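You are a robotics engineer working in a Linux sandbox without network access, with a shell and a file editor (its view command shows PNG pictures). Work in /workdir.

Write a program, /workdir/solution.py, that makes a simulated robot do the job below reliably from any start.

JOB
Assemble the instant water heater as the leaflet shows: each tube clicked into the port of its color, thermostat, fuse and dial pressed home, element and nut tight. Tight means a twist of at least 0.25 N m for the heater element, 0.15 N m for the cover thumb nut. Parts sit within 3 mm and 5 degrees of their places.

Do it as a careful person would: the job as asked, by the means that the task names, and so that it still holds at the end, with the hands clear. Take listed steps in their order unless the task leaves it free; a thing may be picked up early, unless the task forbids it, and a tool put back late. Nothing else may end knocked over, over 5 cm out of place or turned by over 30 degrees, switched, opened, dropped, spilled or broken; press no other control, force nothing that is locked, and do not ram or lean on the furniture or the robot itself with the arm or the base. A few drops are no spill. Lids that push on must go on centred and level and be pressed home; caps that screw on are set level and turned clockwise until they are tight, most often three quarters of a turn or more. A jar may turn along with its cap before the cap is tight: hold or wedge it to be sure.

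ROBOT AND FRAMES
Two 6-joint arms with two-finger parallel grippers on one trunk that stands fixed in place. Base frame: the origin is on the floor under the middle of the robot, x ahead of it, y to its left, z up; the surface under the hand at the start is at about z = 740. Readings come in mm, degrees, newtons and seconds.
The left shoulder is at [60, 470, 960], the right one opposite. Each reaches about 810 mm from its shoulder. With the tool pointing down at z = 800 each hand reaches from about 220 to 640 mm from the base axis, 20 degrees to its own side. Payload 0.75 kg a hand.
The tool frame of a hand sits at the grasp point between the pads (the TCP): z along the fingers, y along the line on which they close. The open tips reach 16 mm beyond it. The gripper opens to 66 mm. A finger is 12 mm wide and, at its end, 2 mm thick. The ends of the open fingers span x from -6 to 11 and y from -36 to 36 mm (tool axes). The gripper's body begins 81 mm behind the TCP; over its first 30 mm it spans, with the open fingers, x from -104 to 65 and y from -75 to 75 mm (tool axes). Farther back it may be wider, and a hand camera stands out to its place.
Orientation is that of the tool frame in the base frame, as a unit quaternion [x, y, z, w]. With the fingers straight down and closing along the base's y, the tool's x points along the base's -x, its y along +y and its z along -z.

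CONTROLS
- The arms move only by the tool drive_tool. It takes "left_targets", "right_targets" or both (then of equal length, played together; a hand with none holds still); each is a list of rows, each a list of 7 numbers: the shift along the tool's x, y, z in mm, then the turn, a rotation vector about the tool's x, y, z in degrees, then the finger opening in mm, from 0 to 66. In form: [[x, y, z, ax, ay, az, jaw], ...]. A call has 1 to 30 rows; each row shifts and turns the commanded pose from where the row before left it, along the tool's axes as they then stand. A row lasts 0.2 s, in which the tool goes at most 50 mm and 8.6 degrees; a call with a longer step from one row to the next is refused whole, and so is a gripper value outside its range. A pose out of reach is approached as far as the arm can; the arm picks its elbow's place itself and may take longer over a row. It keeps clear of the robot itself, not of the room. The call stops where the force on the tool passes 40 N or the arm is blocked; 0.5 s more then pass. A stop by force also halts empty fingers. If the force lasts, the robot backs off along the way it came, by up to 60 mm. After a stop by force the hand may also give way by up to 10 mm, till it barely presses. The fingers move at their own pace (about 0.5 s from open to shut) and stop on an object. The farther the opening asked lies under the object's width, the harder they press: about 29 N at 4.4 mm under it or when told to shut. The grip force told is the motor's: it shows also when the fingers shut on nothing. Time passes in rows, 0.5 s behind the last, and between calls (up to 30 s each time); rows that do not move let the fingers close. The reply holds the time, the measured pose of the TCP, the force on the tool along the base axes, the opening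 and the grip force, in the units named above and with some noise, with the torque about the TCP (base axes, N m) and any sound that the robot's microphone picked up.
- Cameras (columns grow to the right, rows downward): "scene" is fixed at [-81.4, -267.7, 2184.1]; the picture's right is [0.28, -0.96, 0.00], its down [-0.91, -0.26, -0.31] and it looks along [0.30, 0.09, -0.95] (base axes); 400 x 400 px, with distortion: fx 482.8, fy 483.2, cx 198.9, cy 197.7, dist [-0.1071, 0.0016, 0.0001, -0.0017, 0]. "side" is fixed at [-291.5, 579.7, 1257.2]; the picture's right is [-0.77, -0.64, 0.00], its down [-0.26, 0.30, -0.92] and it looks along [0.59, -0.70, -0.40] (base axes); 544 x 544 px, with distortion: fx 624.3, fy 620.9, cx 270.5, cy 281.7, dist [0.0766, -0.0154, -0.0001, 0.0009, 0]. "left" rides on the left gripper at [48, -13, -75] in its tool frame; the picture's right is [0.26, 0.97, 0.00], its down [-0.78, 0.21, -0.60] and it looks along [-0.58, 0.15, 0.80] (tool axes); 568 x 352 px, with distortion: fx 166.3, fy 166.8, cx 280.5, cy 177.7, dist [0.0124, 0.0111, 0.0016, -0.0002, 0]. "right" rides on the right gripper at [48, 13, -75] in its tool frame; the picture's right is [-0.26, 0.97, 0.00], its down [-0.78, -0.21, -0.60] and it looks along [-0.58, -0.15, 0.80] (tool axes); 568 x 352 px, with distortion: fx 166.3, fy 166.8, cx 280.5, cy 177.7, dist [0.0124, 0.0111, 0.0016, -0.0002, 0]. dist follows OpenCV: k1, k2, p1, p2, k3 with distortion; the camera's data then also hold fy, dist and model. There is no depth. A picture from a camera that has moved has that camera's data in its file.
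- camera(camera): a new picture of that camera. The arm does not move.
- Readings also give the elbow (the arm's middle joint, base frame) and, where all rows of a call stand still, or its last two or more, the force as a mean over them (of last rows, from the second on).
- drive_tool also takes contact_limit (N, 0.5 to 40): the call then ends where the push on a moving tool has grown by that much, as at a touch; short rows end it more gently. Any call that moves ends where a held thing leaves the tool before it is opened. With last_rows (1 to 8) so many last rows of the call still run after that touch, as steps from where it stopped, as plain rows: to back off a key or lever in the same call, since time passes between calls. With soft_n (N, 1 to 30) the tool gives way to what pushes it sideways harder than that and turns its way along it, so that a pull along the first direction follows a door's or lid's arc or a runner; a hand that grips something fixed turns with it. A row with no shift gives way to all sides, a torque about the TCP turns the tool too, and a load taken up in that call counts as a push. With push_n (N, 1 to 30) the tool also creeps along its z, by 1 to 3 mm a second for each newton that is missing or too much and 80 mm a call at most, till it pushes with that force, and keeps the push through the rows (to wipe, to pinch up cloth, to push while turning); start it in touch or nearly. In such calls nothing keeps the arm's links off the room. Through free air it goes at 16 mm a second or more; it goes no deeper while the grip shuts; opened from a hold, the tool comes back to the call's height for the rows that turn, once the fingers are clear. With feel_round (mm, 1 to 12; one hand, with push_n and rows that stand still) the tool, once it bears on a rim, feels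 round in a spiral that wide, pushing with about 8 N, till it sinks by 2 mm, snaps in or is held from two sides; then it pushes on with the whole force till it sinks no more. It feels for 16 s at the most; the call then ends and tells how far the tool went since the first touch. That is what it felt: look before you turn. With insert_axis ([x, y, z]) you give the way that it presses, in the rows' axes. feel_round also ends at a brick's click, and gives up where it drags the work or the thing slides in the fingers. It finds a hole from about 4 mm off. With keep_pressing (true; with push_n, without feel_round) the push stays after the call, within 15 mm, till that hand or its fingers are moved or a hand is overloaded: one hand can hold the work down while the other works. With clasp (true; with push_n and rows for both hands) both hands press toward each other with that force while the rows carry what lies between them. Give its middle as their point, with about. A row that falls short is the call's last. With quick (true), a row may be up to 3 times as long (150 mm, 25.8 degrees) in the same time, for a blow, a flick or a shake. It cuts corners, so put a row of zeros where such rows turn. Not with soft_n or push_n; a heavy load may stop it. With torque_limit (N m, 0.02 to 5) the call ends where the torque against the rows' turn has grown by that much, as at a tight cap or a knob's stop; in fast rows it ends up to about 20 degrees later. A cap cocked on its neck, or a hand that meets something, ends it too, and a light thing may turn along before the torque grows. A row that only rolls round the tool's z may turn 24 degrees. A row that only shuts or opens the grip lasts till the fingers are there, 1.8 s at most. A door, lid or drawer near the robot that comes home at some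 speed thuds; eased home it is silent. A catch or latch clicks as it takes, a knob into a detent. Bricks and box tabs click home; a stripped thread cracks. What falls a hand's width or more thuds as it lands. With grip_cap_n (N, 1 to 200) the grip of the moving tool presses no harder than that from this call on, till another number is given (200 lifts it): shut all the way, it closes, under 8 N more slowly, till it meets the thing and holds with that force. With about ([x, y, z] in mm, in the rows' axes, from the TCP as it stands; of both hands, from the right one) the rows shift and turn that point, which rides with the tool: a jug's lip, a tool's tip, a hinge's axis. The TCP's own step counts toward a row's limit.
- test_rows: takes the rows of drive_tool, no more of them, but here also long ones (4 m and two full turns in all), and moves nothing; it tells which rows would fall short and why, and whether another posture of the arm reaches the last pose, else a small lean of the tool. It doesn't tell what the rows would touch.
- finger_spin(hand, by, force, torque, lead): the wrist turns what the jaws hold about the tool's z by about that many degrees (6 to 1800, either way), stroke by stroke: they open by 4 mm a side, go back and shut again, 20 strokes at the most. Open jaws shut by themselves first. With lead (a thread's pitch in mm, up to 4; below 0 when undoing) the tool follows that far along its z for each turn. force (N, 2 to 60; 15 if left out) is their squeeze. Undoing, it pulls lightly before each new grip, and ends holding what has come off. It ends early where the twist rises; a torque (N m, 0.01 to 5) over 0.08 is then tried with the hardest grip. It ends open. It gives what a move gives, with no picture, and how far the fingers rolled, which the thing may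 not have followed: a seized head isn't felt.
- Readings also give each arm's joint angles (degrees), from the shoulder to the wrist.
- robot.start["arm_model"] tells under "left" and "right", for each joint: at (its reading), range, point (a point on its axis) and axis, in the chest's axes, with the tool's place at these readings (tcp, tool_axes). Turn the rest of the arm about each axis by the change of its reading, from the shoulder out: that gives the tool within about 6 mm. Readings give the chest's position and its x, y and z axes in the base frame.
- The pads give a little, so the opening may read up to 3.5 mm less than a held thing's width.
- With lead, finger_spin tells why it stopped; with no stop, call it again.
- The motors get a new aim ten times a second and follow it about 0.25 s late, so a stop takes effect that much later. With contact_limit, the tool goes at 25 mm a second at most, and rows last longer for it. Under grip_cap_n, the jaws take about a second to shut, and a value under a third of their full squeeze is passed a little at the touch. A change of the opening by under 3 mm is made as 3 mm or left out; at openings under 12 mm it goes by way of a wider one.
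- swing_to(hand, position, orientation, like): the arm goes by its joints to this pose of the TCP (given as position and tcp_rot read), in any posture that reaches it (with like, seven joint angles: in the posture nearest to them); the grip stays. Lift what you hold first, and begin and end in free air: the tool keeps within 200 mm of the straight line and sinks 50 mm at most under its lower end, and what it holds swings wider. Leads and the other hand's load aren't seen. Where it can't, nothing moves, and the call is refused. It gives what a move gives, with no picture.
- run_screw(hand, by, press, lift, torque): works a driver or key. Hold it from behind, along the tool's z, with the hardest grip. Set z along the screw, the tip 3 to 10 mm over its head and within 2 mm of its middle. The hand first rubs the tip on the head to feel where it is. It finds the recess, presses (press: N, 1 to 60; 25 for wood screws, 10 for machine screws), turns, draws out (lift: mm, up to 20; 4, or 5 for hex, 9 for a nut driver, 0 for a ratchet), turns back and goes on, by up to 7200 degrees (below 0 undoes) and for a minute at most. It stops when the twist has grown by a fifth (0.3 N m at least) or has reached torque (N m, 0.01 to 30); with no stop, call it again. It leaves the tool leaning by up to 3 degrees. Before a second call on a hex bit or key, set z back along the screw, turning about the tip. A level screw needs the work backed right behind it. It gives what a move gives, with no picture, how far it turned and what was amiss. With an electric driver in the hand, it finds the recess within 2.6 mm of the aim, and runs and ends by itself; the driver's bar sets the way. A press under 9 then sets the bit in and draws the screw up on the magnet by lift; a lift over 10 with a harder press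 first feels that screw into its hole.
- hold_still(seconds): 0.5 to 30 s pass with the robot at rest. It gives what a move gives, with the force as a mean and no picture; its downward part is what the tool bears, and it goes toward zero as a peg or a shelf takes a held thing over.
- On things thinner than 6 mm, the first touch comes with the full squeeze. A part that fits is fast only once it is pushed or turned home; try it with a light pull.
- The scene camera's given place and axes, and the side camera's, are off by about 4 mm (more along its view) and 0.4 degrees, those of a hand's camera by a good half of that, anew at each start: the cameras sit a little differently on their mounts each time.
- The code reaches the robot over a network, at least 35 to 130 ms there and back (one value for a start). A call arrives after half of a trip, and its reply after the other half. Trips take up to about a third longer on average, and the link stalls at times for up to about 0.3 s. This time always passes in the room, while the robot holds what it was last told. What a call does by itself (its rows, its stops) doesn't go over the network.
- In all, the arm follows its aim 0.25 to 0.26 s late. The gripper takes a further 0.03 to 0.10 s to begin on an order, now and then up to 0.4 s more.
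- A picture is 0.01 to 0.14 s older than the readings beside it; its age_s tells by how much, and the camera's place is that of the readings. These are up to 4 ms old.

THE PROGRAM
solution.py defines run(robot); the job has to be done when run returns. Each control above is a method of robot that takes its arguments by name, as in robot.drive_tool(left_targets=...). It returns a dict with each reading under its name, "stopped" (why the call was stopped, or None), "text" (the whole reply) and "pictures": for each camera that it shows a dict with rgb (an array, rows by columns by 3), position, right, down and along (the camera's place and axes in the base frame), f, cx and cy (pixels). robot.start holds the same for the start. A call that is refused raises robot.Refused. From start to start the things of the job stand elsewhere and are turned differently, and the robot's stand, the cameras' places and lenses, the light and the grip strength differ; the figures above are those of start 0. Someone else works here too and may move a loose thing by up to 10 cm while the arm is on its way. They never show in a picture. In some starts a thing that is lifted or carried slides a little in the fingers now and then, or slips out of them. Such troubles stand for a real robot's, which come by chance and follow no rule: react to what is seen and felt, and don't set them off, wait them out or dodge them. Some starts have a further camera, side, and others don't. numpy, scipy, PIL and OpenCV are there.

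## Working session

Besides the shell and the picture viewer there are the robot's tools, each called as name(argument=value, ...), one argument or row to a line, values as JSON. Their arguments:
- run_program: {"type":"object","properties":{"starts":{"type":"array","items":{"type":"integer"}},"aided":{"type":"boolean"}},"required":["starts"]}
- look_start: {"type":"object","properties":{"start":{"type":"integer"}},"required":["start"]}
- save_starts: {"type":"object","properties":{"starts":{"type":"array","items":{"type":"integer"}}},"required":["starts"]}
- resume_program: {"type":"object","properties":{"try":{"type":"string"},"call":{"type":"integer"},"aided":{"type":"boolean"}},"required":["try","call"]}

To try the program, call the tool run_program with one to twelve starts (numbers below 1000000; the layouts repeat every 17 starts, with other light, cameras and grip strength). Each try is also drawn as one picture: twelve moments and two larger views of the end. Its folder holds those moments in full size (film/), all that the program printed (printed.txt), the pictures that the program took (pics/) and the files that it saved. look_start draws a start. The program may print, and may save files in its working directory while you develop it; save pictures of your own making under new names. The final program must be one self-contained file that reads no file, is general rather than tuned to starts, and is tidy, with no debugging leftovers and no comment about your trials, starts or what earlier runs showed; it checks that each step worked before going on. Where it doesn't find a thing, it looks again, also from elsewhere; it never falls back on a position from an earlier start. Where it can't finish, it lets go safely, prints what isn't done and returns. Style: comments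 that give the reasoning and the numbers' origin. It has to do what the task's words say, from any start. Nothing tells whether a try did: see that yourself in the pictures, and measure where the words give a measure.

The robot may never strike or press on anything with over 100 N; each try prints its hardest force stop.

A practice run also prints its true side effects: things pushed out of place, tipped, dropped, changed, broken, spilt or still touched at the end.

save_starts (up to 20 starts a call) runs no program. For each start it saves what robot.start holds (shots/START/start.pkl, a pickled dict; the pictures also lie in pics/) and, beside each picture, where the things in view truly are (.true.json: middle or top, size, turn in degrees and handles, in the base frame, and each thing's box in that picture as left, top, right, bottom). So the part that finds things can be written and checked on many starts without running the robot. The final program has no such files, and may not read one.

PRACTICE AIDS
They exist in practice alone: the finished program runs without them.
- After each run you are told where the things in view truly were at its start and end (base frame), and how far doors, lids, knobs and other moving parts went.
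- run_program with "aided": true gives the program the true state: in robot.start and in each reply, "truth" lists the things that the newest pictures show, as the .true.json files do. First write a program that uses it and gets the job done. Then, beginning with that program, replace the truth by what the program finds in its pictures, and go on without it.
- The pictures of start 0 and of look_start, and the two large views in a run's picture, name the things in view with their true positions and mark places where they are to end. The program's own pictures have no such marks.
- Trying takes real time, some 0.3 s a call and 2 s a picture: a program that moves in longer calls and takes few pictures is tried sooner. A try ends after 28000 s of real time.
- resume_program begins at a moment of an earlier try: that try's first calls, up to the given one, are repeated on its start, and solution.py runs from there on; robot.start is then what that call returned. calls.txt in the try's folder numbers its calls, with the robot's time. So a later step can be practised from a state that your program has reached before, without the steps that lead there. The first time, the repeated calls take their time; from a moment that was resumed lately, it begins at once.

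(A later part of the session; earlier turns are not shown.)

```bash
cd /workdir; ls; wc -l src/* dev/*.py; cat dev/mk.sh; cat src/a_geom.py src/b_parts.py
```

```text
__pycache__
dev
pics
runs
shots
solution.py
src
start0
v
   191 src/a_geom.py
    79 src/b_parts.py
   114 src/c_see.py
   305 src/d_arm.py
   263 src/f_hands.py
   212 src/g_steps.py
   106 src/h_job.py
    14 dev/an1.py
    22 dev/an2.py
    34 dev/an3.py
    43 dev/ba_case.py
    26 dev/bias.py
  1270 dev/core.py
   119 dev/dbg.py
    16 dev/exp.py
    26 dev/exp2.py
     8 dev/fake.py
    45 dev/fing.py
   113 dev/fit0.py
    18 dev/geo.py
    35 dev/gfit.py
    22 dev/kin0.py
    15 dev/lay.py
    27 dev/lg.py
    32 dev/lib0.py
     9 dev/lq.py
    25 dev/refit.py
    19 dev/sheet.py
     7 dev/t1.py
    13 dev/t2.py
    27 dev/t3.py
    13 dev/vw.py
  3268 total
#!/bin/bash
cd /workdir
if [ "$1" = final ]; then cat src/[a-z]_*.py > solution.py; else cat src/[a-z]_*.py dev/dbg.py dev/${1:-exp}.py > solution.py; fi
python3 -m py_compile solution.py && cat src/[a-z]_*.py > dev/core.py
import collections
import functools
import itertools

import cv2
import numpy as np
from scipy.optimize import least_squares
from scipy.spatial import ConvexHull
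from scipy.spatial.transform import Rotation


class Trouble(Exception):
    """A step did not work; the text says what was seen or felt."""


class Stopped(Trouble):
    """The robot ended a move early."""


# ---------------------------------------------------------------- poses
# Poses are 4 x 4 matrices in mm; angles are in degrees throughout.

def pose(axes=np.eye(3), origin=(0, 0, 0)):
    matrix = np.eye(4)
    matrix[:3, :3], matrix[:3, 3] = axes, origin
    return matrix


def inverse(matrix):
    return pose(matrix[:3, :3].T, -matrix[:3, :3].T @ matrix[:3, 3])


def carry(matrix, points):
    return np.asarray(points, float) @ matrix[:3, :3].T + matrix[:3, 3]


def about_y(angle):
    c, s = np.cos(np.radians(angle)), np.sin(np.radians(angle))
    return np.array([[c, 0, s], [0, 1, 0], [-s, 0, c]])


def about_z(angle):
    c, s = np.cos(np.radians(angle)), np.sin(np.radians(angle))
    return np.array([[c, -s, 0], [s, c, 0], [0, 0, 1]])


def upright(origin, yaw=0):
    return pose(about_z(yaw), origin)


def shifted(matrix, x=0, y=0, z=0):
    return pose(matrix[:3, :3], matrix[:3, 3] + [x, y, z])


def from_twist(twist):
    """The pose of a shift and a rotation vector."""
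    return pose(cv2.Rodrigues(np.radians(np.array(twist[3:], float)))[0], twist[:3])


def to_twist(matrix):
    return np.r_[matrix[:3, 3], Rotation.from_matrix(matrix[:3, :3]).as_rotvec(degrees=True)]


def heading(vector):
    return np.degrees(np.arctan2(vector[1], vector[0]))


def wrapped(angle, period=360):
    return (angle + period / 2) % period - period / 2


def tool_axes(yaw, lean=0):
    """Fingers down with the camera on the side opposite to `yaw`; `lean` swings the
    fingertips toward `yaw`. The closing line stays level, so a held part stays upright."""
    return about_z(yaw) @ about_y(180 - lean)


# ---------------------------------------------------------------- shapes

def ring(radius, z, x=0, y=0, count=None, start=0):
    """Points round a level circle, about 2 mm apart unless a count is given."""
    count = count or int(np.clip(np.pi * radius, 16, 48))
    angles = np.radians(start + np.arange(count) * 360 / count)
    return np.c_[x + radius * np.cos(angles), y + radius * np.sin(angles), np.full(count, z)]


def rectangle(length, width, z, x=0, y=0):
    return np.array([[x + a * length / 2, y + b * width / 2, z] for a, b in ((1, 1), (-1, 1), (-1, -1), (1, -1))])


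def segment(start, end, spacing=2.0):
    """Points and directions along a straight edge, clear of its corners."""
    start, way = np.array(start, float), np.subtract(end, start)
    length = np.linalg.norm(way)
    count = int(np.clip(length / spacing, 2, 40))
    shares = (np.arange(count) + 1) / (count + 1)
    return np.c_[start + shares[:, None] * way, np.tile(way / length, (count, 1))]


def solid(points):
    """The convex hull of points as planes (normal, offset); inside is negative."""
    return np.unique(ConvexHull(points).equations.round(6), axis=0)


def box(length, width, foot, top, x=0, y=0):
    return solid(np.r_[rectangle(length, width, foot, x, y), rectangle(length, width, top, x, y)])


def clearance(points, solids):
    """Each point's distance from the nearest solid (never too large)."""
    return np.min([(points @ planes[:, :3].T + planes[:, 3]).max(1) for planes in solids], 0)


def placed(solids, matrix):
    return [planes @ inverse(matrix) for planes in solids]


def screened(points, eye, solids, margin):
    """Which points have one of the solids, grown by `margin`, between them and the eye."""
    hidden = np.zeros(len(points), bool)
    for planes in solids:
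        height = points @ planes[:, :3].T + planes[:, 3] - margin
        slope = (eye - points) @ planes[:, :3].T
        crossing = -height / np.where(np.abs(slope) < 1e-9, 1e-9, slope)
        enters = np.where(slope < 0, crossing, 0).max(1)
        leaves = np.where(slope >= 0, crossing, 1).min(1)
        hidden |= np.maximum(enters, 0) < np.minimum(leaves, 1)
    return hidden


class Shape:
    """A thing's edges (to measure it), solids (what it hides) and colours (to find it)."""

    def __init__(self):
        self.edges = np.zeros((0, 6))
        self.drums, self.solids, self.patches = [], [], []
        self.corners = np.zeros((0, 3))

    def circle(self, radius, z, x=0, y=0):
        points = ring(radius, z, x, y)
        tangents = np.cross([0, 0, 1], points - [x, y, z]) / radius
        self.edges = np.r_[self.edges, np.c_[points, tangents]]
        return self

    def polygon(self, corners):
        sides = [segment(a, b) for a, b in zip(corners, np.roll(corners, -1, 0))]
        self.edges = np.vstack([self.edges] + sides)
        return self

    def drum(self, radius, foot, top, x=0, y=0, rims=(True, True)):
        """An upright cylinder; `rims` tells whether its foot and its top show as edges."""
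        for z in itertools.compress((foot, top), rims):
            self.circle(radius, z, x, y)
        self.drums.append((radius, foot, top, x, y))
        return self.hull(np.r_[ring(radius, foot, x, y, 20), ring(radius, top, x, y, 20)])

    def prism(self, corners, foot, with_foot=True):
        below = corners * [1, 1, 0] + [0, 0, foot]
        self.polygon(corners)
        if with_foot:
            self.polygon(below)
            self.edges = np.vstack([self.edges] + [segment(a, b) for a, b in zip(corners, below)])
        return self.hull(np.r_[corners, below])

    def hull(self, corners):
        self.solids.append(solid(corners))
        self.corners = np.r_[self.corners, corners]
        return self

    def patch(self, colour, points, present=True):
        """Points that have this colour, or (just outside the thing) that have not."""
        self.patches.append((colour, np.array(points, float), present))
        return self

    def stretched(self, *factors):
        copy = Shape().hull(self.corners * factors)
        copy.edges = self.edges * np.tile(factors, 2)
        return copy

    def outline(self, eye):
        """The edge points, with their directions, that the thing shows to this eye."""
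        edges = [self.edges]
        for radius, foot, top, x, y in self.drums:
            towards = eye[:2] - [x, y]
            if np.hypot(*towards) > 2 * radius and top - foot > 4:
                spread = np.degrees(np.arccos(radius / np.hypot(*towards)))
                for side in (-spread, spread):
                    low = ring(radius, foot, x, y, 1, heading(towards) + side)[0]
                    edges.append(segment(low, low + [0, 0, top - foot]))
        edges = np.vstack(edges)
        return edges[~screened(edges[:, :3], eye, self.solids, -0.15)]


# ---------------------------------------------------------------- the things
# Sizes are measured in close-up pictures. A part's frame is the middle of its foot, the
# case's frame the middle of its top plate, with the ports along +y.
PORTS = {"blue": (-55, 48), "white": (0, 48), "red": (55, 48)}
HOLE, STUD, BRACKET, FUSE_RING = (-47, -20), (6, -20), (52, -5), (52, -43)
TABLE, TRAY, PLATE = 740, 744, 880
STAND_TOP, STAND_FRONT = 833, 195

CASE = Shape().polygon(rectangle(172, 132, 0)).circle(13.7, 0, *HOLE)
CASE.drum(4, 0, 47, *STUD, rims=(False, False)).circle(3.1, 57.5, *STUD)
for _port in PORTS.values():
    CASE.drum(12, 0, 11.8, *_port).circle(6.4, 11.8, *_port)
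CASE_BULK = [box(174, 134, TABLE - PLATE, 0), box(8, 8, 0, 58, *STUD), box(134, 24, 0, 12, 0, 48)]


class Kind:
    """A sort of part.

    widths: its width between the pads for each way they may lie on it; grip: the fingertips'
    height over its foot; ledge: the height of what they land on beside it, if anything; draw: how
    far it is lifted straight out of its holder; symmetry: the turn after which it fits its seat
    again; squeeze: the opening that holds a soft part without squashing it; face: the height and
    the opening at which the fingertips can press on its top; clicks: it is heard going home;
    twist: the torque (N m) at which its thread is tight.
    """

    def __init__(self, shape, widths, grip, ledge=0, draw=6, symmetry=None, squeeze=0, face=None, clicks=False, twist=0):
        self.shape, self.widths, self.grip, self.ledge, self.draw = shape, widths, grip, ledge, draw
        self.symmetry, self.squeeze, self.face, self.clicks, self.twist = symmetry, squeeze, face, clicks, twist
        self.top = shape.corners[:, 2].max()
        self.stands = draw < 10
        self.held_shape = shape.stretched(1.03, 0.9, 1) if squeeze else shape


def all_round(width):
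    return dict.fromkeys(range(0, 360, 15), width)


GASKET = Kind(Shape().drum(21, 0, 8).circle(14.4, 8), all_round(42), grip=2.5, squeeze=37)
ELEMENT = Kind(Shape().prism(ring(21.8, 83, count=8), 70).circle(11.9, 86),
               all_round(44), grip=71, ledge=None, draw=80, twist=0.25)
THERMOSTAT = Kind(Shape().prism(rectangle(29.2, 21.7, 20.3), 0).drum(4.2, 20.3, 36.3).drum(3, 36.3, 45, rims=(False, True)),
                  {0: 22, 90: 30, 180: 22, 270: 30}, grip=7, symmetry=180, face=(20, 15), clicks=True)
FUSE = Kind(Shape().drum(7.3, 0, 15.8, rims=(False, True)).circle(7.7, 1.7), all_round(15), grip=7, face=(16, 0), clicks=True)
COLLET = Kind(Shape().drum(10.05, 6, 14).circle(5.65, 14).circle(4.3, 12.5), all_round(20), grip=8, draw=12, face=(14, 12))
COVER = Kind(Shape().prism(rectangle(162, 86, 35, -6), 0).drum(15, 35, 49).circle(4.8, 49)
             .circle(5.3, 35, 46, 15).polygon(rectangle(52.5, 36, 35, -52.3)),
             all_round(30), grip=38, ledge=35, symmetry=360)
NUT = Kind(Shape().drum(12.5, 2, 11).circle(3.45, 11.3), all_round(25), grip=4, twist=0.15)
DIAL = Kind(Shape().drum(14.9, 0, 13.6).circle(10.9, 14.9).circle(8, 14.9),
            all_round(30), grip=4, face=(14, 12), clicks=True)
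TUBE = Kind(Shape().drum(7, 70, 99, rims=(True, False)).circle(6.4, 100).circle(3.85, 100).drum(4.05, 0, 70, rims=(True, False)),
            all_round(14), grip=76, ledge=None, draw=40, face=(100, 0), clicks=True)


class Part:
    """One part. Its seat lies at `spot` on the case, its foot `home` above the plate when it is
    in. It first meets the seat `entry` higher than that and slides in freely down to `rest`.
    `place` is where it was last seen."""

    def __init__(self, name, kind, spot, home, entry, rest, colour=None):
        self.name, self.kind, self.colour = name, kind, colour
        self.seat, self.entry, self.rest = upright((*spot, home)), entry, rest
        self.place, self.fitted = None, False


def all_parts():
    """The parts in the leaflet's order."""
    return [Part("gasket", GASKET, HOLE, 0, 1, 0),
            Part("element", ELEMENT, HOLE, -62, 70, 5),
            Part("thermostat", THERMOSTAT, BRACKET, 0, 3.5, 0.5),
            Part("fuse", FUSE, FUSE_RING, 0, 3, 0.5),
            *[Part(f"collet for the {colour} port", COLLET, spot, 5.8, 6, 1.8) for colour, spot in PORTS.items()],
            Part("cover", COVER, STUD, 0, 24, 0),
            Part("thumb nut", NUT, STUD, 49, 8.5, 5),
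            Part("dial", DIAL, BRACKET, 36, 9, 7.5),
            *[Part(f"{colour} tube", TUBE, spot, 0, 19.8, 2.5, colour) for colour, spot in PORTS.items()]]
```

```bash
cd /workdir; cat src/c_see.py src/d_arm.py
```

```text
# ---------------------------------------------------------------- seeing

class Picture:
    """A picture with its lens, its camera's pose and the solids that stand in the view."""

    def __init__(self, data):
        self.rgb = data["rgb"].astype(np.float32)
        self.focal = np.array([data["f"], data.get("fy", data["f"])])
        self.centre = np.array([data["cx"], data["cy"]])
        self.dist = np.array(data.get("dist", np.zeros(5)), float)
        axes = np.array([data["right"], data["down"], data["along"]]).T
        self.camera = pose(Rotation.from_matrix(axes).as_matrix(), data["position"])
        self.joints = self.tool = None
        self.screens = []

    def pixels(self, points):
        """Where points (base frame) show, by OpenCV's lens model."""
        local = carry(inverse(self.camera), points)
        depth = np.maximum(local[..., 2], 1)
        x, y = np.clip(local[..., 0] / depth, -3, 3), np.clip(local[..., 1] / depth, -3, 3)
        k1, k2, p1, p2, k3 = self.dist
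        r2 = x * x + y * y
        gain = 1 + r2 * (k1 + r2 * (k2 + r2 * k3))
        bent = [x * gain + 2 * p1 * x * y + p2 * (r2 + 2 * x * x), y * gain + p1 * (r2 + 2 * y * y) + 2 * p2 * x * y]
        return np.stack(bent, -1) * self.focal + self.centre

    def shows(self, points, screens=()):
        pixels = self.pixels(points)
        inside = ((pixels > 4) & (pixels < np.array(self.rgb.shape[1::-1]) - 5)).all(1)
        inside[inside] = ~screened(points[inside], self.camera[:3, 3], [*self.screens, *screens], 1.2)
        return inside

    def edges_near(self, pixels, normals, span):
        """For each pixel, the offset along its normal to the best colour step within `span`,
        and that step's strength. Near steps are preferred to strong ones farther off."""
        offsets = np.arange(-span - 1, span + 1.01, 0.5)
        along = normals[:, ::-1] * [-1, 1]
        grid = pixels[:, None] + offsets[:, None] * normals[:, None]
        profile = 0
        for aside in (-0.7, 0, 0.7):
            spots = (grid + aside * along[:, None]).astype(np.float32)
            profile += cv2.remap(self.rgb, spots, None, cv2.INTER_CUBIC, borderMode=cv2.BORDER_REPLICATE) / 3
        steps = np.linalg.norm(profile[:, 2:] - profile[:, :-2], axis=2)
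        before, middle, after = steps[:, :-2], steps[:, 1:-1], steps[:, 2:]
        peaks = middle * (middle >= before) * (middle > after)
        best = (np.sqrt(peaks) * np.exp(-(offsets[2:-2] / span) ** 2)).argmax(1)
        at = np.arange(len(best)), best
        fine = (before[at] - after[at]) / (before[at] - 2 * middle[at] + after[at] - 1e-6) / 4
        return offsets[2:-2][best] + np.clip(fine, -0.5, 0.5), peaks[at]


class Match:
    """A measured pose: `count` edge points were in view, the share `support` lay on edges."""

    def __init__(self, place, support, count, spread):
        self.place, self.support, self.count, self.spread = place, support, count, spread


FAINTEST_EDGE = 8      # grey levels a pixel; the cameras' grain reaches about half of that


def measure(shape, guess, sigma, pictures, spans=(4, 3, 2, 1.5), screens=(), start=np.zeros(6), pivot=np.eye(4)):
    """Move the shape till its edges lie on those in the pictures.

    `sigma` is how far it may be from `guess` (mm and degrees, in the frame `pivot` on it). Each
    pass looks `span` pixels to both sides of the drawn edges and takes robust Gauss-Newton steps.
    """
    twist, before, after = np.array(start, float), guess @ pivot, inverse(pivot)
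    prior = np.diag(1 / np.maximum(sigma, 1e-3) ** 2)
    for span in spans:
        place, found, count = before @ from_twist(twist) @ after, [], 0
        for picture in pictures:
            edges = shape.outline(carry(inverse(place), picture.camera[:3, 3]))
            edges = edges[picture.shows(carry(place, edges[:, :3]), screens)]
            if len(edges):
                pixels = picture.pixels(carry(place, edges[:, :3]))
                along = picture.pixels(carry(place, edges[:, :3] + 0.1 * edges[:, 3:])) - pixels
                normals = along[:, ::-1] * [-1, 1] / (np.linalg.norm(along, axis=1)[:, None] + 1e-9)
                offset, strength = picture.edges_near(pixels, normals, span)
                keep = strength > FAINTEST_EDGE
                found.append((picture, edges[keep, :3], (pixels + offset[:, None] * normals)[keep], normals[keep]))
                count += len(edges)
        if count < 12:
            return Match(guess, 0, count, np.array(sigma, float))

        def misses(trial):
            moved = before @ from_twist(trial) @ after
            return np.concatenate([((picture.pixels(carry(moved, points)) - seen) * normals).sum(1)
                                   for picture, points, seen, normals in found])

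        miss = misses(twist)
        slopes = np.array([misses(twist + step) - miss for step in 0.01 * np.eye(6)]).T / 0.01
        for _ in range(4):
            # Neighbouring points err alike, so each counts as good to 0.7 px only.
            weight = 1 / (1 + (4 * miss / span) ** 2) / 0.7 ** 2
            information = slopes.T @ (weight[:, None] * slopes) + prior
            step = np.linalg.solve(information, slopes.T @ (weight * miss) + prior @ twist)
            twist, miss = twist - step, miss - slopes @ step
    spread = np.sqrt(np.diag(np.linalg.inv(information)))
    return Match(before @ from_twist(twist) @ after, np.sum(np.abs(miss) < 0.7) / count, count, spread)


def measure_widely(shape, guess, sigma, pictures, starts, **options):
    """The best supported of several measurements that begin at different twists."""
    matches = [measure(shape, guess, sigma, pictures, start=start, **options) for start in starts]
    return max(matches, key=lambda match: match.support * np.sqrt(match.count))


def grid(reach, step):
    """Starting twists on a level grid, the middle first."""
    marks = sorted(np.arange(-reach, reach + 0.1, step), key=abs)
    return [(x, y, 0, 0, 0, 0) for x in marks for y in marks]


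# ---------------------------------------------------------------- the arms

# The fingers as a hand's camera shows them (tool axes; y from the pad outward): the tip's
# two corners and the edges that run back from them, then the hulls of tip and root.
TIP_Z, TIP_FRONT, TIP_BACK = 16.0, 8.9, -1.3
FINGER_EDGES = [((TIP_FRONT, 0, TIP_Z), (TIP_BACK, 0, 15.8)),
                ((TIP_BACK, 0, 15.8), (-11.6, 2.8, -14.7)),
                ((TIP_FRONT, 0.6, TIP_Z), (12.3, 7.4, 0.3))]
FINGER_HULLS = [[(TIP_FRONT, 0, TIP_Z), (TIP_FRONT, 0.7, TIP_Z), (TIP_BACK, 0, TIP_Z), (TIP_BACK, 0.7, TIP_Z),
                 (19, 5, -39), (21, 25, -40), (-27, 7, -59), (-27, 32, -59)],
                [(19, 5, -39), (27, 7, -47), (32, 7, -55), (19, 29, -39), (27, 29, -47), (32, 29, -55),
                 (-27, 7, -59), (-27, 36, -59), (20, 7, -72), (20, 36, -72)]]
OPEN = 66

PINCH = np.array([3.0, 0, TIP_Z])      # where a part's axis crosses the fingertips: well within their width

# Newton metres a degree of each joint's spring, from the force readings while pressing.
STIFFNESS = np.array([1.15, 4.2, 4.0, 0.8, 0.7, 0.39])
SHOULDER, ELBOW, WRIST, ROLL = np.eye(6)[[1, 2, 4, 5]]
UPRIGHT = -8.0                         # the shoulder's angle with the elbow just ahead of it


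def finger_points(points, opening, side):
    return (np.array(points, float) + [0, opening / 2, 0]) * [1, side, 1]


@functools.cache
def hand_points(opening):
    """Points on the fingers (7 mm apart at most), the camera and the gripper's body (10 mm)."""
    tip, root = np.array(FINGER_HULLS[0]), np.array(FINGER_HULLS[1])
    back = [(1 - up) * ((1 - across) * tip[1] + across * tip[3]) + up * ((1 - across) * tip[5] + across * tip[7])
            for up in np.linspace(0, 1, 13) for across in np.linspace(0, 1, 2 + int(6 * up))]
    fingers = [finger_points(np.vstack([tip, root, back]), opening, side) for side in (1, -1)]
    body = [(x, y, -81) for x in np.linspace(-104, 65, 18) for y in np.linspace(-75, 75, 16)]
    rim = [(x, y, -111) for x, y, _ in body if x in (-104, 65) or abs(y) == 75]
    camera = [(x, y, -66) for x in (36, 46, 56, 65) for y in np.linspace(-30, 30, 7)]
    return np.vstack([*fingers, body, rim, camera])


class Arm:
    """One arm. Goals are true poses of the tool: `offsets` and `base` turn readings into them.

    The joints run from the shoulder out: waist, shoulder, elbow, forearm roll, wrist, tool roll.
    """

    def __init__(self, robot, side):
        self.robot, self.side = robot, side
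        model = robot.start["arm_model"][side]
        points = np.array(model["point"])
        self.shoulder = points[1] + robot.start["chest position"]
        upper = points[3] - points[1]
        self.lengths = [np.linalg.norm(v) for v in (upper, points[5] - points[3], model["tcp"] - points[5])]
        # The upper arm is cranked: it leans this much when the shoulder reads zero.
        outward = (points[5] - points[1])[:2] / np.linalg.norm((points[5] - points[1])[:2])
        self.crank = np.degrees(np.arctan2(upper[:2] @ outward, upper[2])) - model["at"][1]
        self.limits = np.delete(model["range"], 2, 0)
        self.offsets, self.base = np.zeros(6), np.zeros(3)
        self.jaw, self.heard, self.parked = OPEN, "", False
        self.note(robot.start)
        self.aim = self.joints.copy()
        tool = pose(np.transpose(model["tool_axes"]), np.add(model["tcp"], robot.start["chest position"]))
        self.mount = self.read_mount = from_twist(to_twist(inverse(tool) @ Picture(robot.start["pictures"][side]).camera))

    # ---- kinematics

    def forward(self, joints):
        waist = about_z(joints[0])
        forearm = waist @ about_y(joints[1] + joints[2])
        axes = forearm @ about_z(joints[3]) @ about_y(joints[4]) @ about_z(joints[5])
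        links = np.array([(waist @ about_y(joints[1] + self.crank))[:, 2], forearm[:, 2], axes[:, 2]])
        return pose(axes, self.shoulder + self.lengths @ links)

    def backward(self, tool):
        """The joints (elbow up, wrist bent down) for a pose; the arm straightens toward one too far."""
        upper, fore, hand = self.lengths
        wrist = tool[:3, 3] - hand * tool[:3, 2] - self.shoulder
        reach = min(np.linalg.norm(wrist), upper + fore)
        bend = np.arccos(np.clip((reach ** 2 - upper ** 2 - fore ** 2) / (2 * upper * fore), -1, 1))
        rise = np.arctan2(np.hypot(*wrist[:2]), wrist[2]) - np.arctan2(fore * np.sin(bend), upper + fore * np.cos(bend))
        rest = (about_z(heading(wrist)) @ about_y(np.degrees(rise + bend))).T @ tool[:3, :3]
        return np.array([heading(wrist), np.degrees(rise) - self.crank, np.degrees(bend) + self.crank,
                         heading(rest[:, 2]), np.degrees(np.arccos(np.clip(rest[2, 2], -1, 1))),
                         heading(rest[2] * [-1, 1, 0])])

    def true_pose(self, joints):
        return shifted(self.forward(joints + self.offsets), *self.base)

    def joints_for(self, tool):
        return self.backward(shifted(tool, *-self.base)) - self.offsets

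    def reaches(self, tool, bend=16):
        """Whether the pose leaves the joints room, and the elbow `bend` short of straight."""
        joints = self.joints_for(tool)
        room = np.minimum(joints - self.limits[:, 0], self.limits[:, 1] - joints)
        return room.min() > 5 and joints[2] - self.crank > bend and joints[4] > 10

    def jacobian(self, joints, point=(0, 0, 0)):
        """How a point of the tool moves (mm) for a degree of each joint."""
        here = carry(self.true_pose(joints), point)
        return np.array([carry(self.true_pose(joints + step), point) - here for step in 0.01 * np.eye(6)]).T / 0.01

    @property
    def tool(self):
        return self.true_pose(self.joints)

    # ---- moving

    def note(self, reply):
        self.reply = reply
        axes = Rotation.from_quat(reply[self.side + "_tcp_rot"]).as_matrix()
        self.joints = self.backward(pose(axes, reply[self.side + "_position"]))
        self.opening = reply[self.side + "_grip_width"]
        self.heard += reply["text"]

    def slack(self, joints):
        """How far an aim leads its joint at rest, and half the band in which friction holds the
        joint still. Both are from moves to and fro; they grow with the weight a joint bears."""
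        upper, fore = np.sin(np.radians([joints[1] + self.crank, joints[1] + joints[2]]))
        hand = self.forward(joints * [0, 1, 1, 1, 1, 1])[0, 2]
        shoulder, elbow = 0.8 * upper + 0.66 * fore + 0.2 * hand, 0.78 * fore + 0.35 * hand
        return np.array([0, -shoulder, -elbow, 0, 0.1, 0]), np.array([0.33, 0.6 * max(shoulder, 0.5), 0.42, 0.16, 0.16, 0.25])

    def send(self, aims, **options):
        """Play one row to each of these joint aims."""
        poses = [self.forward(joints) for joints in [self.aim, *aims]]
        rows = [[*to_twist(inverse(a) @ b).tolist(), float(self.jaw)] for a, b in zip(poses, poses[1:])]
        for first in range(0, len(rows), 30):
            self.note(self.robot.drive_tool(**{self.side + "_targets": rows[first:first + 30]}, **options))
            if self.reply["stopped"] or "out of reach" in self.reply["text"]:
                self.aim = self.joints.copy()
                raise Stopped(self.reply["stopped"] or "a pose was out of reach")
        self.aim = np.array(aims[-1])

    def take_over(self):
        """Rows count from the commanded pose, so set that to one that is known."""
        tool = shifted(self.forward(self.joints), z=5)
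        self.note(self.robot.swing_to(hand=self.side, position=tool[:3, 3].tolist(),
                                      orientation=Rotation.from_matrix(tool[:3, :3]).as_quat().tolist(),
                                      like=self.reply[self.side + "_joint angles"]))
        self.aim = self.backward(tool)

    def follow(self, path, pace):
        """Run along closely spaced joint angles at up to `pace` mm a row, easing in and out.

        On the way each aim leads its joint by the friction band, so that all joints start
        together; at the end it goes back to the band's middle.
        """
        path = np.array(path)
        steps = np.array([to_twist(inverse(self.forward(a)) @ self.forward(b)) for a, b in zip(path, path[1:])])
        # A row may turn 8.6 degrees; the eased profile peaks at 1.5 times its mean.
        rows = np.r_[0, np.cumsum(np.maximum(np.linalg.norm(steps[:, :3], axis=1) / pace,
                                             np.linalg.norm(steps[:, 3:], axis=1) / 6.5) + 1e-6)]
        shares = np.linspace(0, 1, int(1.5 * rows[-1]) + 4)
        shares = shares ** 2 * (3 - 2 * shares)
        timed = np.array([np.interp(rows[-1] * shares, rows, column) for column in path.T]).T
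        going = np.clip(np.diff(timed, axis=0) / np.diff(shares)[:, None] / 0.4, -1, 1)
        aims = [joints + lead + way * band for joints, way in zip(timed[1:], going) for lead, band in [self.slack(joints)]]
        self.send(aims + [aims[-1], path[-1] + self.slack(path[-1])[0]])

    def line(self, start, goal):
        """Joint angles that take the TCP straight from the joints `start` to the pose `goal`."""
        begin = self.true_pose(start)
        turn = Rotation.from_matrix(begin[:3, :3].T @ goal[:3, :3]).as_rotvec()
        return [self.joints_for(pose(begin[:3, :3] @ cv2.Rodrigues(share * turn)[0], begin[:3, 3] + share * (goal - begin)[:3, 3]))
                for share in np.linspace(0, 1, 12)]

    def slide(self, z, pace=8):
        """Straight up or down."""
        self.follow(self.line(self.joints, shifted(self.tool, z=z)), pace)

    def raised(self, joints, height):
        """The joints with the shoulder alone turned so that the tool stands that much higher."""
        return joints + SHOULDER * height / self.jacobian(joints)[2, 1]

    def over(self, joints, points, level):
        """The joints raised, if need be, till the tool's points clear `level`.

        The shoulder does it until the upper arm is upright and then the elbow, for an elbow
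        that goes behind the shoulder can meet what hangs on the wall.
        """
        for _ in range(5):
            missing = max(0, level - carry(self.true_pose(joints), points)[:, 2].min())
            way = SHOULDER if joints[1] > UPRIGHT else ELBOW - WRIST
            joints = joints + way * min(missing, 100) / (self.jacobian(joints)[2] @ way)
            joints[1] = max(joints[1], UPRIGHT)
        return joints

    def travel(self, goal, points, level):
        """Up till the tool's points clear `level`, across, and down to the joints `goal`."""
        start, end = self.over(self.joints, points, level), self.over(goal, points, level)
        across = [self.over(joints, points, level) for joints in np.linspace(start, end, 16)]
        for leg in (np.linspace(self.joints, start, 4), across, np.linspace(end, goal, 4)):
            if np.abs(leg[0] - leg[-1]).max() > 0.3:
                self.follow(leg, 35)

    def nudge(self, step):
        """Turn the wrist's light joints by `step`, in swings that die away and so shake their friction out."""
        swing = np.array([0, 0, 0, 0.3, -0.3, 0.4])
        self.send([self.aim + np.r_[0, 0, 0, step] + swing * size for size in (1.5, -1.5, 1, -1, 0)])

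    def dip(self, depth):
        """Go down (or up) by the shoulder alone, while friction keeps the other joints where they are.

        From rest this takes up only most of the friction and so falls short; going on, it is exact.
        """
        lead, band = self.slack(self.joints)
        taken = np.sign(depth) * (self.aim - self.joints - lead)[1]
        start = self.aim + SHOULDER * np.sign(depth) * max(0, 0.6 * band[1] - taken)
        way = self.raised(self.joints, -depth) - self.joints
        shares = np.linspace(0, 1, int(abs(depth) / 3) + 3)[1:]
        self.send([start + way * share * (2 - share) for share in shares])

    def circle(self, point, radius, turns=2):
        """Let the wrist's aim lead a point of the tool round a level circle while it bears on something.

        The shaking lets the elbow give way to the load, about 4 N, so its aim makes up for that.
        """
        middle = self.aim + ELBOW * self.torques(self.joints, 4, point) / STIFFNESS
        shares = np.linspace(0, 1, 7 * turns + 3)[1:]
        spots = radius * np.minimum(1, 6 * np.minimum(shares, 1 - shares)) * np.exp(2j * np.pi * (turns + 0.3) * shares)
        self.send([middle + self.bent(point, [spot.real, spot.imag]) for spot in spots] + [self.aim])

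    def torques(self, joints, force, point):
        """The joints' torques that press a point of the tool straight down with `force`."""
        return -force * np.degrees(self.jacobian(joints, point)[2]) / 1000

    def bent(self, point, shift):
        """The step of the wrist's two joints that moves a point of the tool by a level shift."""
        return np.r_[0, 0, 0, np.linalg.solve(self.jacobian(self.joints, point)[:2, 3:5], shift), 0]

    def pushing(self, joints, force, point):
        """The aim with which the springs press a point of the tool straight down with `force`."""
        lead, band = self.slack(joints)
        wound = self.torques(joints, force, point) / STIFFNESS
        return joints + lead + wound + np.clip(wound, -band, band)

    def ease(self, aim, rows=6):
        self.send(np.linspace(self.aim, aim, rows + 1)[1:])

    def roll(self, angle, **options):
        """Turn the tool about the line through PINCH. Only the wrist takes part."""
        angles = np.linspace(0, angle, int(abs(angle) / 6.5) + 3)[1:]
        strays = [carry(self.true_pose(self.joints + ROLL * turn), PINCH) - carry(self.tool, PINCH) for turn in angles]
        self.send([self.aim + ROLL * turn + self.bent(PINCH, -stray[:2]) for turn, stray in zip(angles, strays)], **options)

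    def relax(self):
        """Take all load off the springs."""
        self.ease(self.joints + self.slack(self.joints)[0], 4)

    def grip(self, opening, **options):
        self.jaw = min(opening, OPEN)
        self.send([self.aim] * 2, **options)

    # ---- looking

    def look(self):
        picture = Picture(self.robot.camera(camera=self.side)["pictures"][self.side])
        # The camera's pose is given with more digits than the tool's.
        self.joints = picture.joints = self.backward(picture.camera @ inverse(self.read_mount))
        picture.opening = self.opening
        return self.corrected(picture)

    def corrected(self, picture):
        picture.tool = self.true_pose(picture.joints)
        picture.camera = picture.tool @ self.mount
        hulls = [solid(finger_points(hull, picture.opening, side)) for hull in FINGER_HULLS for side in (1, -1)]
        picture.screens = placed(hulls, picture.tool)
        return picture

    def find_fingers(self, picture):
        """Set the camera's place on the hand by where the open fingertips show."""
        tips = Shape()
        tips.edges = np.vstack([segment(*finger_points(edge, picture.opening, side), spacing=1)
                                for edge in FINGER_EDGES for side in (1, -1)])
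        picture.screens = []
        starts = [(x, y, 0, 0, 0, 0) for x in (-4, 0, 4) for y in (-3, 0, 3)]
        match = measure_widely(tips, picture.tool, (4, 4, 4, 0, 0, 0), [picture], starts, spans=(6, 4, 3, 2, 1.5))
        if match.support > 0.7:
            self.mount = inverse(match.place) @ picture.camera
        self.corrected(picture)
        return match.support > 0.7

    def calibrate(self, sightings, landmark, known):
        """Fit joint offsets and the camera's seat so that all (picture, pose seen) of one
        upright thing agree. Returns that thing's pose, which stays as it is if `known`."""
        seen = [(picture.joints, inverse(picture.camera) @ place) for picture, place in sightings]
        mount = self.mount

        def adopt(values):
            self.offsets, self.base, self.mount = values[:6], values[6:9], mount @ from_twist(values[9:15])
            return landmark @ upright(values[15:18], values[18])

        # What is likely beforehand: the wrist is off by degrees, the strong joints by less;
        # the fingertips fix the camera's place to 0.3 mm and the task gives its turn.
        likely = np.r_[0.7, 0.7, 0.7, 3, 3, 4, 3, 3, 1, [0.3] * 3, [0.3] * 3, [0.01] * 4 if known else [30, 30, 0.01, 30]]

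        def errors(values):
            thing = adopt(values)
            twists = [to_twist(inverse(thing) @ self.true_pose(joints) @ self.mount @ place) for joints, place in seen]
            return np.r_[np.ravel(np.array(twists) / ([0.6] * 3 + [0.2] * 3)), values / likely]

        result = least_squares(errors, np.r_[self.offsets, self.base, np.zeros(10)], loss="soft_l1", f_scale=2)
        return adopt(result.x)
```

```bash
cd /workdir; cat src/f_hands.py
```

```text
# ---------------------------------------------------------------- handling parts

ON_TABLE = (8, 8, 0, 0, 0, 8)              # how far a standing part may be from where it was seen
IN_HAND = (1.5, 0.5, 1.5, 1, 2.5, 1.5)     # ... and a held one: it slides along the pads and swivels between them
SLID = (4, 0.7, 4, 1.5, 7, 6)
FINGER_ROOM = 18                           # the fingers open this much wider than a part to take it
HOVER = 16                                 # a long move ends within about 8 mm of its goal's height


# The tool leans by `lean` throughout; it grips at `turn` from the part's own x and ends at `yaw`.
Plan = collections.namedtuple("Plan", "cost arm lean turn yaw")


def holding(kind, turn, lean):
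    """The tool's pose, in a part's frame, when it grips that part. A leaning fingertip's lower
    corner dips, so the grip is that much higher."""
    axes = tool_axes(turn, lean)
    height = kind.grip + (TIP_FRONT - PINCH[0]) * abs(np.sin(np.radians(lean))) * 0.7
    return pose(axes, [0, 0, height] - axes @ PINCH)


def rolled(tool, angle):
    """The tool's pose after a turn about the line through PINCH."""
    return tool @ upright(PINCH, angle) @ upright(-PINCH)


def yaw_of(tool):
    """The yaw that tool_axes would be given for this pose."""
    return heading(tool[:3, 1]) - 90


class Handler:
    """Takes parts up and sets them down; knows where the case and the parts stand."""

    def __init__(self, robot):
        self.robot = robot
        self.left, self.right = Arm(robot, "left"), Arm(robot, "right")
        self.parts, self.case = all_parts(), None
        # The held part, its pose in the tool's frame, and the plan by which it is carried.
        self.part = self.hold = self.carrying = None

    def named(self, name):
        return next(part for part in self.parts if part.name == name)

    def solids(self, but=None):
        return [planes for part in self.parts if part is not but and part.place is not None and part is not self.part
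                for planes in placed(part.kind.shape.solids, part.place)]

    def obstacles(self, but=None):
        stand = box(600, 1400, 0, STAND_TOP, STAND_FRONT - 300)
        return [stand, *placed(CASE_BULK, self.case), *self.solids(but)]

    # ---- planning

    def cost(self, arm, tool, opening, stroke, obstacles, depth):
        """How awkward the tool's pose is, with a stroke straight up from it and with the fingers
        reaching `depth` down the sides of a part."""
        if not (arm.reaches(tool) and arm.reaches(shifted(tool, z=stroke))):
            return np.inf
        joints, points = arm.joints_for(tool), hand_points(opening)
        wanted = np.minimum(12, 0.3 * (TIP_Z - points[:, 2]))
        crowding = np.max(wanted - clearance(carry(tool, points), obstacles))
        # On the shoulder's slanting arc the fingers should come down beside the part, not onto it.
        arc = arm.jacobian(joints, PINCH)[:, 1]
        sweep = abs(arc @ tool[:3, 1] / arc[2]) * min(depth, 24)
        # An elbow near straight makes the arm's height uncertain.
        return (3 * max(0, crowding) + max(0, sweep - 4) + abs(joints[5]) / 45 + abs(joints[3]) / 8
                + max(0, 22 - joints[4]) + max(0, 30 - joints[2] + arm.crank) / 5)

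    def plan(self, arm, part, target, entry, source=None):
        """The least awkward way for this arm to take the part from its place to `target`."""
        kind, obstacles = part.kind, self.obstacles(part)
        source = part.place if source is None else source
        best = Plan(np.inf, arm, 0, 0, 0)
        for lean in range(0, 40, 3):
            if lean / 2 >= best.cost:
                break

            def cost(place, turn, width, stroke):
                return self.cost(arm, place @ holding(kind, turn, lean), width + FINGER_ROOM, stroke, obstacles, kind.top - kind.grip)

            put = functools.cache(lambda turn, width: (cost(target, turn, width, entry), turn))
            for turn, width in kind.widths.items():
                here = lean / 2 + cost(source, turn, width, kind.draw)
                if here < best.cost:
                    there, end_turn = min(put(other % 360, width) for other in range(turn, turn + 360, kind.symmetry or 15))
                    if here + there < best.cost:
                        best = Plan(here + there, arm, lean, turn, heading(target[:3, 0]) + end_turn)
        return best

    # ---- getting there

    def travel(self, arm, joints):
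        """Go high enough for the hand and what it holds to pass over everything. One arm works at a time."""
        other = self.left if arm is self.right else self.right
        if not (other.parked or arm.parked is None):
            self.park(other)
        arm.parked = False
        points = hand_points(OPEN)
        if self.part:
            points = np.r_[points, carry(self.hold, np.r_[self.part.kind.shape.corners, [[0, 0, 0]]])]
        tops = [carry(part.place, part.kind.shape.corners)[:, 2].max() for part in self.parts
                if part.place is not None and part is not self.part]
        arm.travel(joints, points, max(PLATE + 58, *tops) + 20)

    def park(self, arm):
        side = np.sign(arm.shoulder[1])
        arm.parked = None
        self.travel(arm, arm.joints_for(pose(tool_axes(-15 * side), arm.shoulder + [290, -80 * side, 40])))
        arm.parked = True

    def off_line(self, arm, goal, point):
        """If the shoulder alone took a point of the tool to its height at `goal`: the joints
        there, and how far off it would be in x, y and yaw."""
        joints, wanted = arm.joints, carry(goal, point)
        for _ in range(2):
            rate = arm.jacobian(joints, point)[2, 1]
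            joints = joints + SHOULDER * (wanted - carry(arm.true_pose(joints), point))[2] / rate
        tool = arm.true_pose(joints)
        return joints, np.r_[(wanted - carry(tool, point))[:2], wrapped(yaw_of(goal) - yaw_of(tool))]

    def line_up(self, arm, goal, point, within):
        """Bring the point onto the shoulder's arc through its goal. The wrist does the last
        3.5 mm, which tilts the tool by a degree at most."""
        joints, miss = self.off_line(arm, goal, point)
        tilt = np.linalg.norm(to_twist(inverse(goal) @ arm.true_pose(joints))[3:])
        if np.hypot(*miss[:2]) > 3.5 or tilt > 3:
            arm.follow(np.linspace(arm.joints, arm.joints_for(goal) + arm.joints - joints, 4), 8)
        for _ in range(3):
            joints, miss = self.off_line(arm, goal, point)
            if np.hypot(*miss[:2]) < within and abs(miss[2]) < 0.8:
                break
            turning = [wrapped(yaw_of(arm.true_pose(joints + step)) - yaw_of(arm.true_pose(joints))) for step in np.eye(6)[3:]]
            step = np.linalg.solve(np.vstack([arm.jacobian(joints, point)[:2, 3:], turning]), miss)
            arm.nudge(np.clip(0.85 * step, -3, 3))

    def lower(self, arm, goal, point, gap, within):
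        """Let the shoulder bring the point to `gap` above its goal, give or take `within`."""
        owed = 0
        for _ in range(6):
            before = carry(arm.tool, point)[2]
            depth = before - carry(goal, point)[2] - gap
            if abs(depth) < within or owed > 8:
                return
            step = depth - 2 if depth > 6 or depth < 0 else depth
            arm.dip(step)
            owed = max(0, owed + step - before + carry(arm.tool, point)[2])

    def touch_down(self, arm, height):
        """Go down till something stops the hand; `height()` tells how far off that should be."""
        arm.dip(max(height() - 2, 3))
        heights = [height()]
        for _ in range(8):
            arm.dip(3.5)
            heights.append(height())
            # Friction alone can hold the shoulder through one step, but not through two.
            if len(heights) > 2 and heights[-3] - heights[-1] < 2:
                return heights[-2]
        raise Trouble("nothing was felt under the hand")

    # ---- looking

    def see_standing(self, arm, part, reach):
        """Measure a part that stands in view, near where it was seen."""
        picture = arm.look()
        match = measure_widely(part.kind.shape, part.place, ON_TABLE, [picture], grid(reach, 4), screens=self.solids(part))
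        if match.support < 0.55:
            raise Trouble(f"the {part.name} is not where it was seen")
        part.place = match.place

    def see_held(self, arm, picture):
        """Measure how the part lies in the fingers: first as it was, then as if it had slid."""
        pivot = inverse(self.hold) @ pose(origin=PINCH)
        shape, guess = self.part.kind.held_shape, picture.tool @ self.hold
        match = measure(shape, guess, IN_HAND, [picture], spans=(3, 2, 1.5), pivot=pivot)
        if match.support < 0.7:
            starts = [np.zeros(6)] + [sign * step for step in np.diag([4, 0, 5, 0, 7, 5])[[0, 2, 4, 5]] for sign in (1, -1)]
            match = measure_widely(shape, guess, SLID, [picture], starts, spans=(6, 4, 3, 2, 1.5), pivot=pivot)
        if match.support > 0.5:
            self.hold = inverse(picture.tool) @ match.place
        return match.support > 0.5

    def see_case(self, picture):
        """Measure the case anew: near the hand the picture is truer than the arm's model."""
        held = placed(self.part.kind.shape.solids, picture.tool @ self.hold) if self.part else []
        match = measure(CASE, self.case, (1.5, 1.5, 1, 0.3, 0.3, 0.5), [picture], screens=held + self.solids())
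        if match.support < 0.55:
            raise Trouble("the case is not where it was seen")
        self.move_case(match.place)

    def move_case(self, place):
        for part in self.parts:
            if part.fitted:
                part.place = place @ inverse(self.case) @ part.place
        self.case = place

    # ---- taking and leaving

    def straddle(self, arm, part, goal, feel):
        """Bring the open fingers down on both sides of a part, to the tool pose `goal()`."""
        kind = part.kind

        def over_ledge():
            tips = [(x, side * arm.opening / 2, TIP_Z) for x in (TIP_BACK, TIP_FRONT) for side in (1, -1)]
            return carry(arm.tool, tips)[:, 2].min() - part.place[2, 3] - kind.ledge

        # The fingers come down beside the part only once it has been seen from just above.
        self.travel(arm, arm.raised(arm.joints_for(goal()), kind.top - kind.grip + 22))
        self.see_standing(arm, part, 8)
        self.line_up(arm, goal(), PINCH, 2)
        if feel and kind.ledge is not None:
            # A picture cannot tell a small thing's height to the millimetre; a touch beside it can.
            rise = self.touch_down(arm, over_ledge)
            part.place = shifted(part.place, z=rise if abs(rise) < 6 else 0)
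        self.lower(arm, goal(), PINCH, 4, 2.5)
        self.see_standing(arm, part, 4)
        self.line_up(arm, goal(), PINCH, 1.2)
        self.lower(arm, goal(), PINCH, 0, 1)

    def shut(self, arm, kind, width):
        """Shut the fingers; tell whether they hold something of that width. The pads give up to 3.5 mm."""
        arm.grip(kind.squeeze)
        return (kind.squeeze or width) - 3.5 < arm.opening < width + 1.5

    def pick(self, part, plan):
        arm, kind, first_yaw = plan.arm, part.kind, heading(part.place[:3, 0])

        def goal():
            place = part.place if kind.symmetry else upright(part.place[:3, 3], first_yaw)
            return place @ holding(kind, plan.turn, plan.lean)

        arm.jaw = min(OPEN, kind.widths[plan.turn] + FINGER_ROOM)
        self.straddle(arm, part, goal, feel=True)
        if not self.shut(arm, kind, kind.widths[plan.turn]):
            raise Trouble(f"the fingers shut to {arm.opening:.0f} mm on the {part.name}")
        if kind.squeeze:
            part.place = upright(part.place[:3, 3], yaw_of(arm.tool))
        self.part, self.hold, self.carrying = part, inverse(arm.tool) @ part.place, plan
        self.hold[1, 3] -= carry(self.hold, (0, 0, kind.grip))[1]
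        arm.slide(kind.draw + 4)

    def held_goal(self, target, yaw):
        """The tool's pose that stands the held part upright on `target`, with the tool at that
        yaw or, if the part's own turn matters, at the nearest one that suits it."""
        tool = inverse(self.hold)
        turn = yaw - yaw_of(tool)
        if self.part.kind.symmetry:
            turn += wrapped(heading(target[:3, 0]) - turn, self.part.kind.symmetry)
        return upright(target[:3, 3], turn) @ tool

    def foot(self, arm):
        return (arm.tool @ self.hold)[:3, 3]

    def let_go(self, arm):
        part = self.part
        arm.relax()
        part.place = arm.tool @ self.hold
        self.part = None
        arm.grip(arm.opening + 11)
        arm.slide(part.kind.top - part.kind.grip + 8)
        arm.take_over()
```

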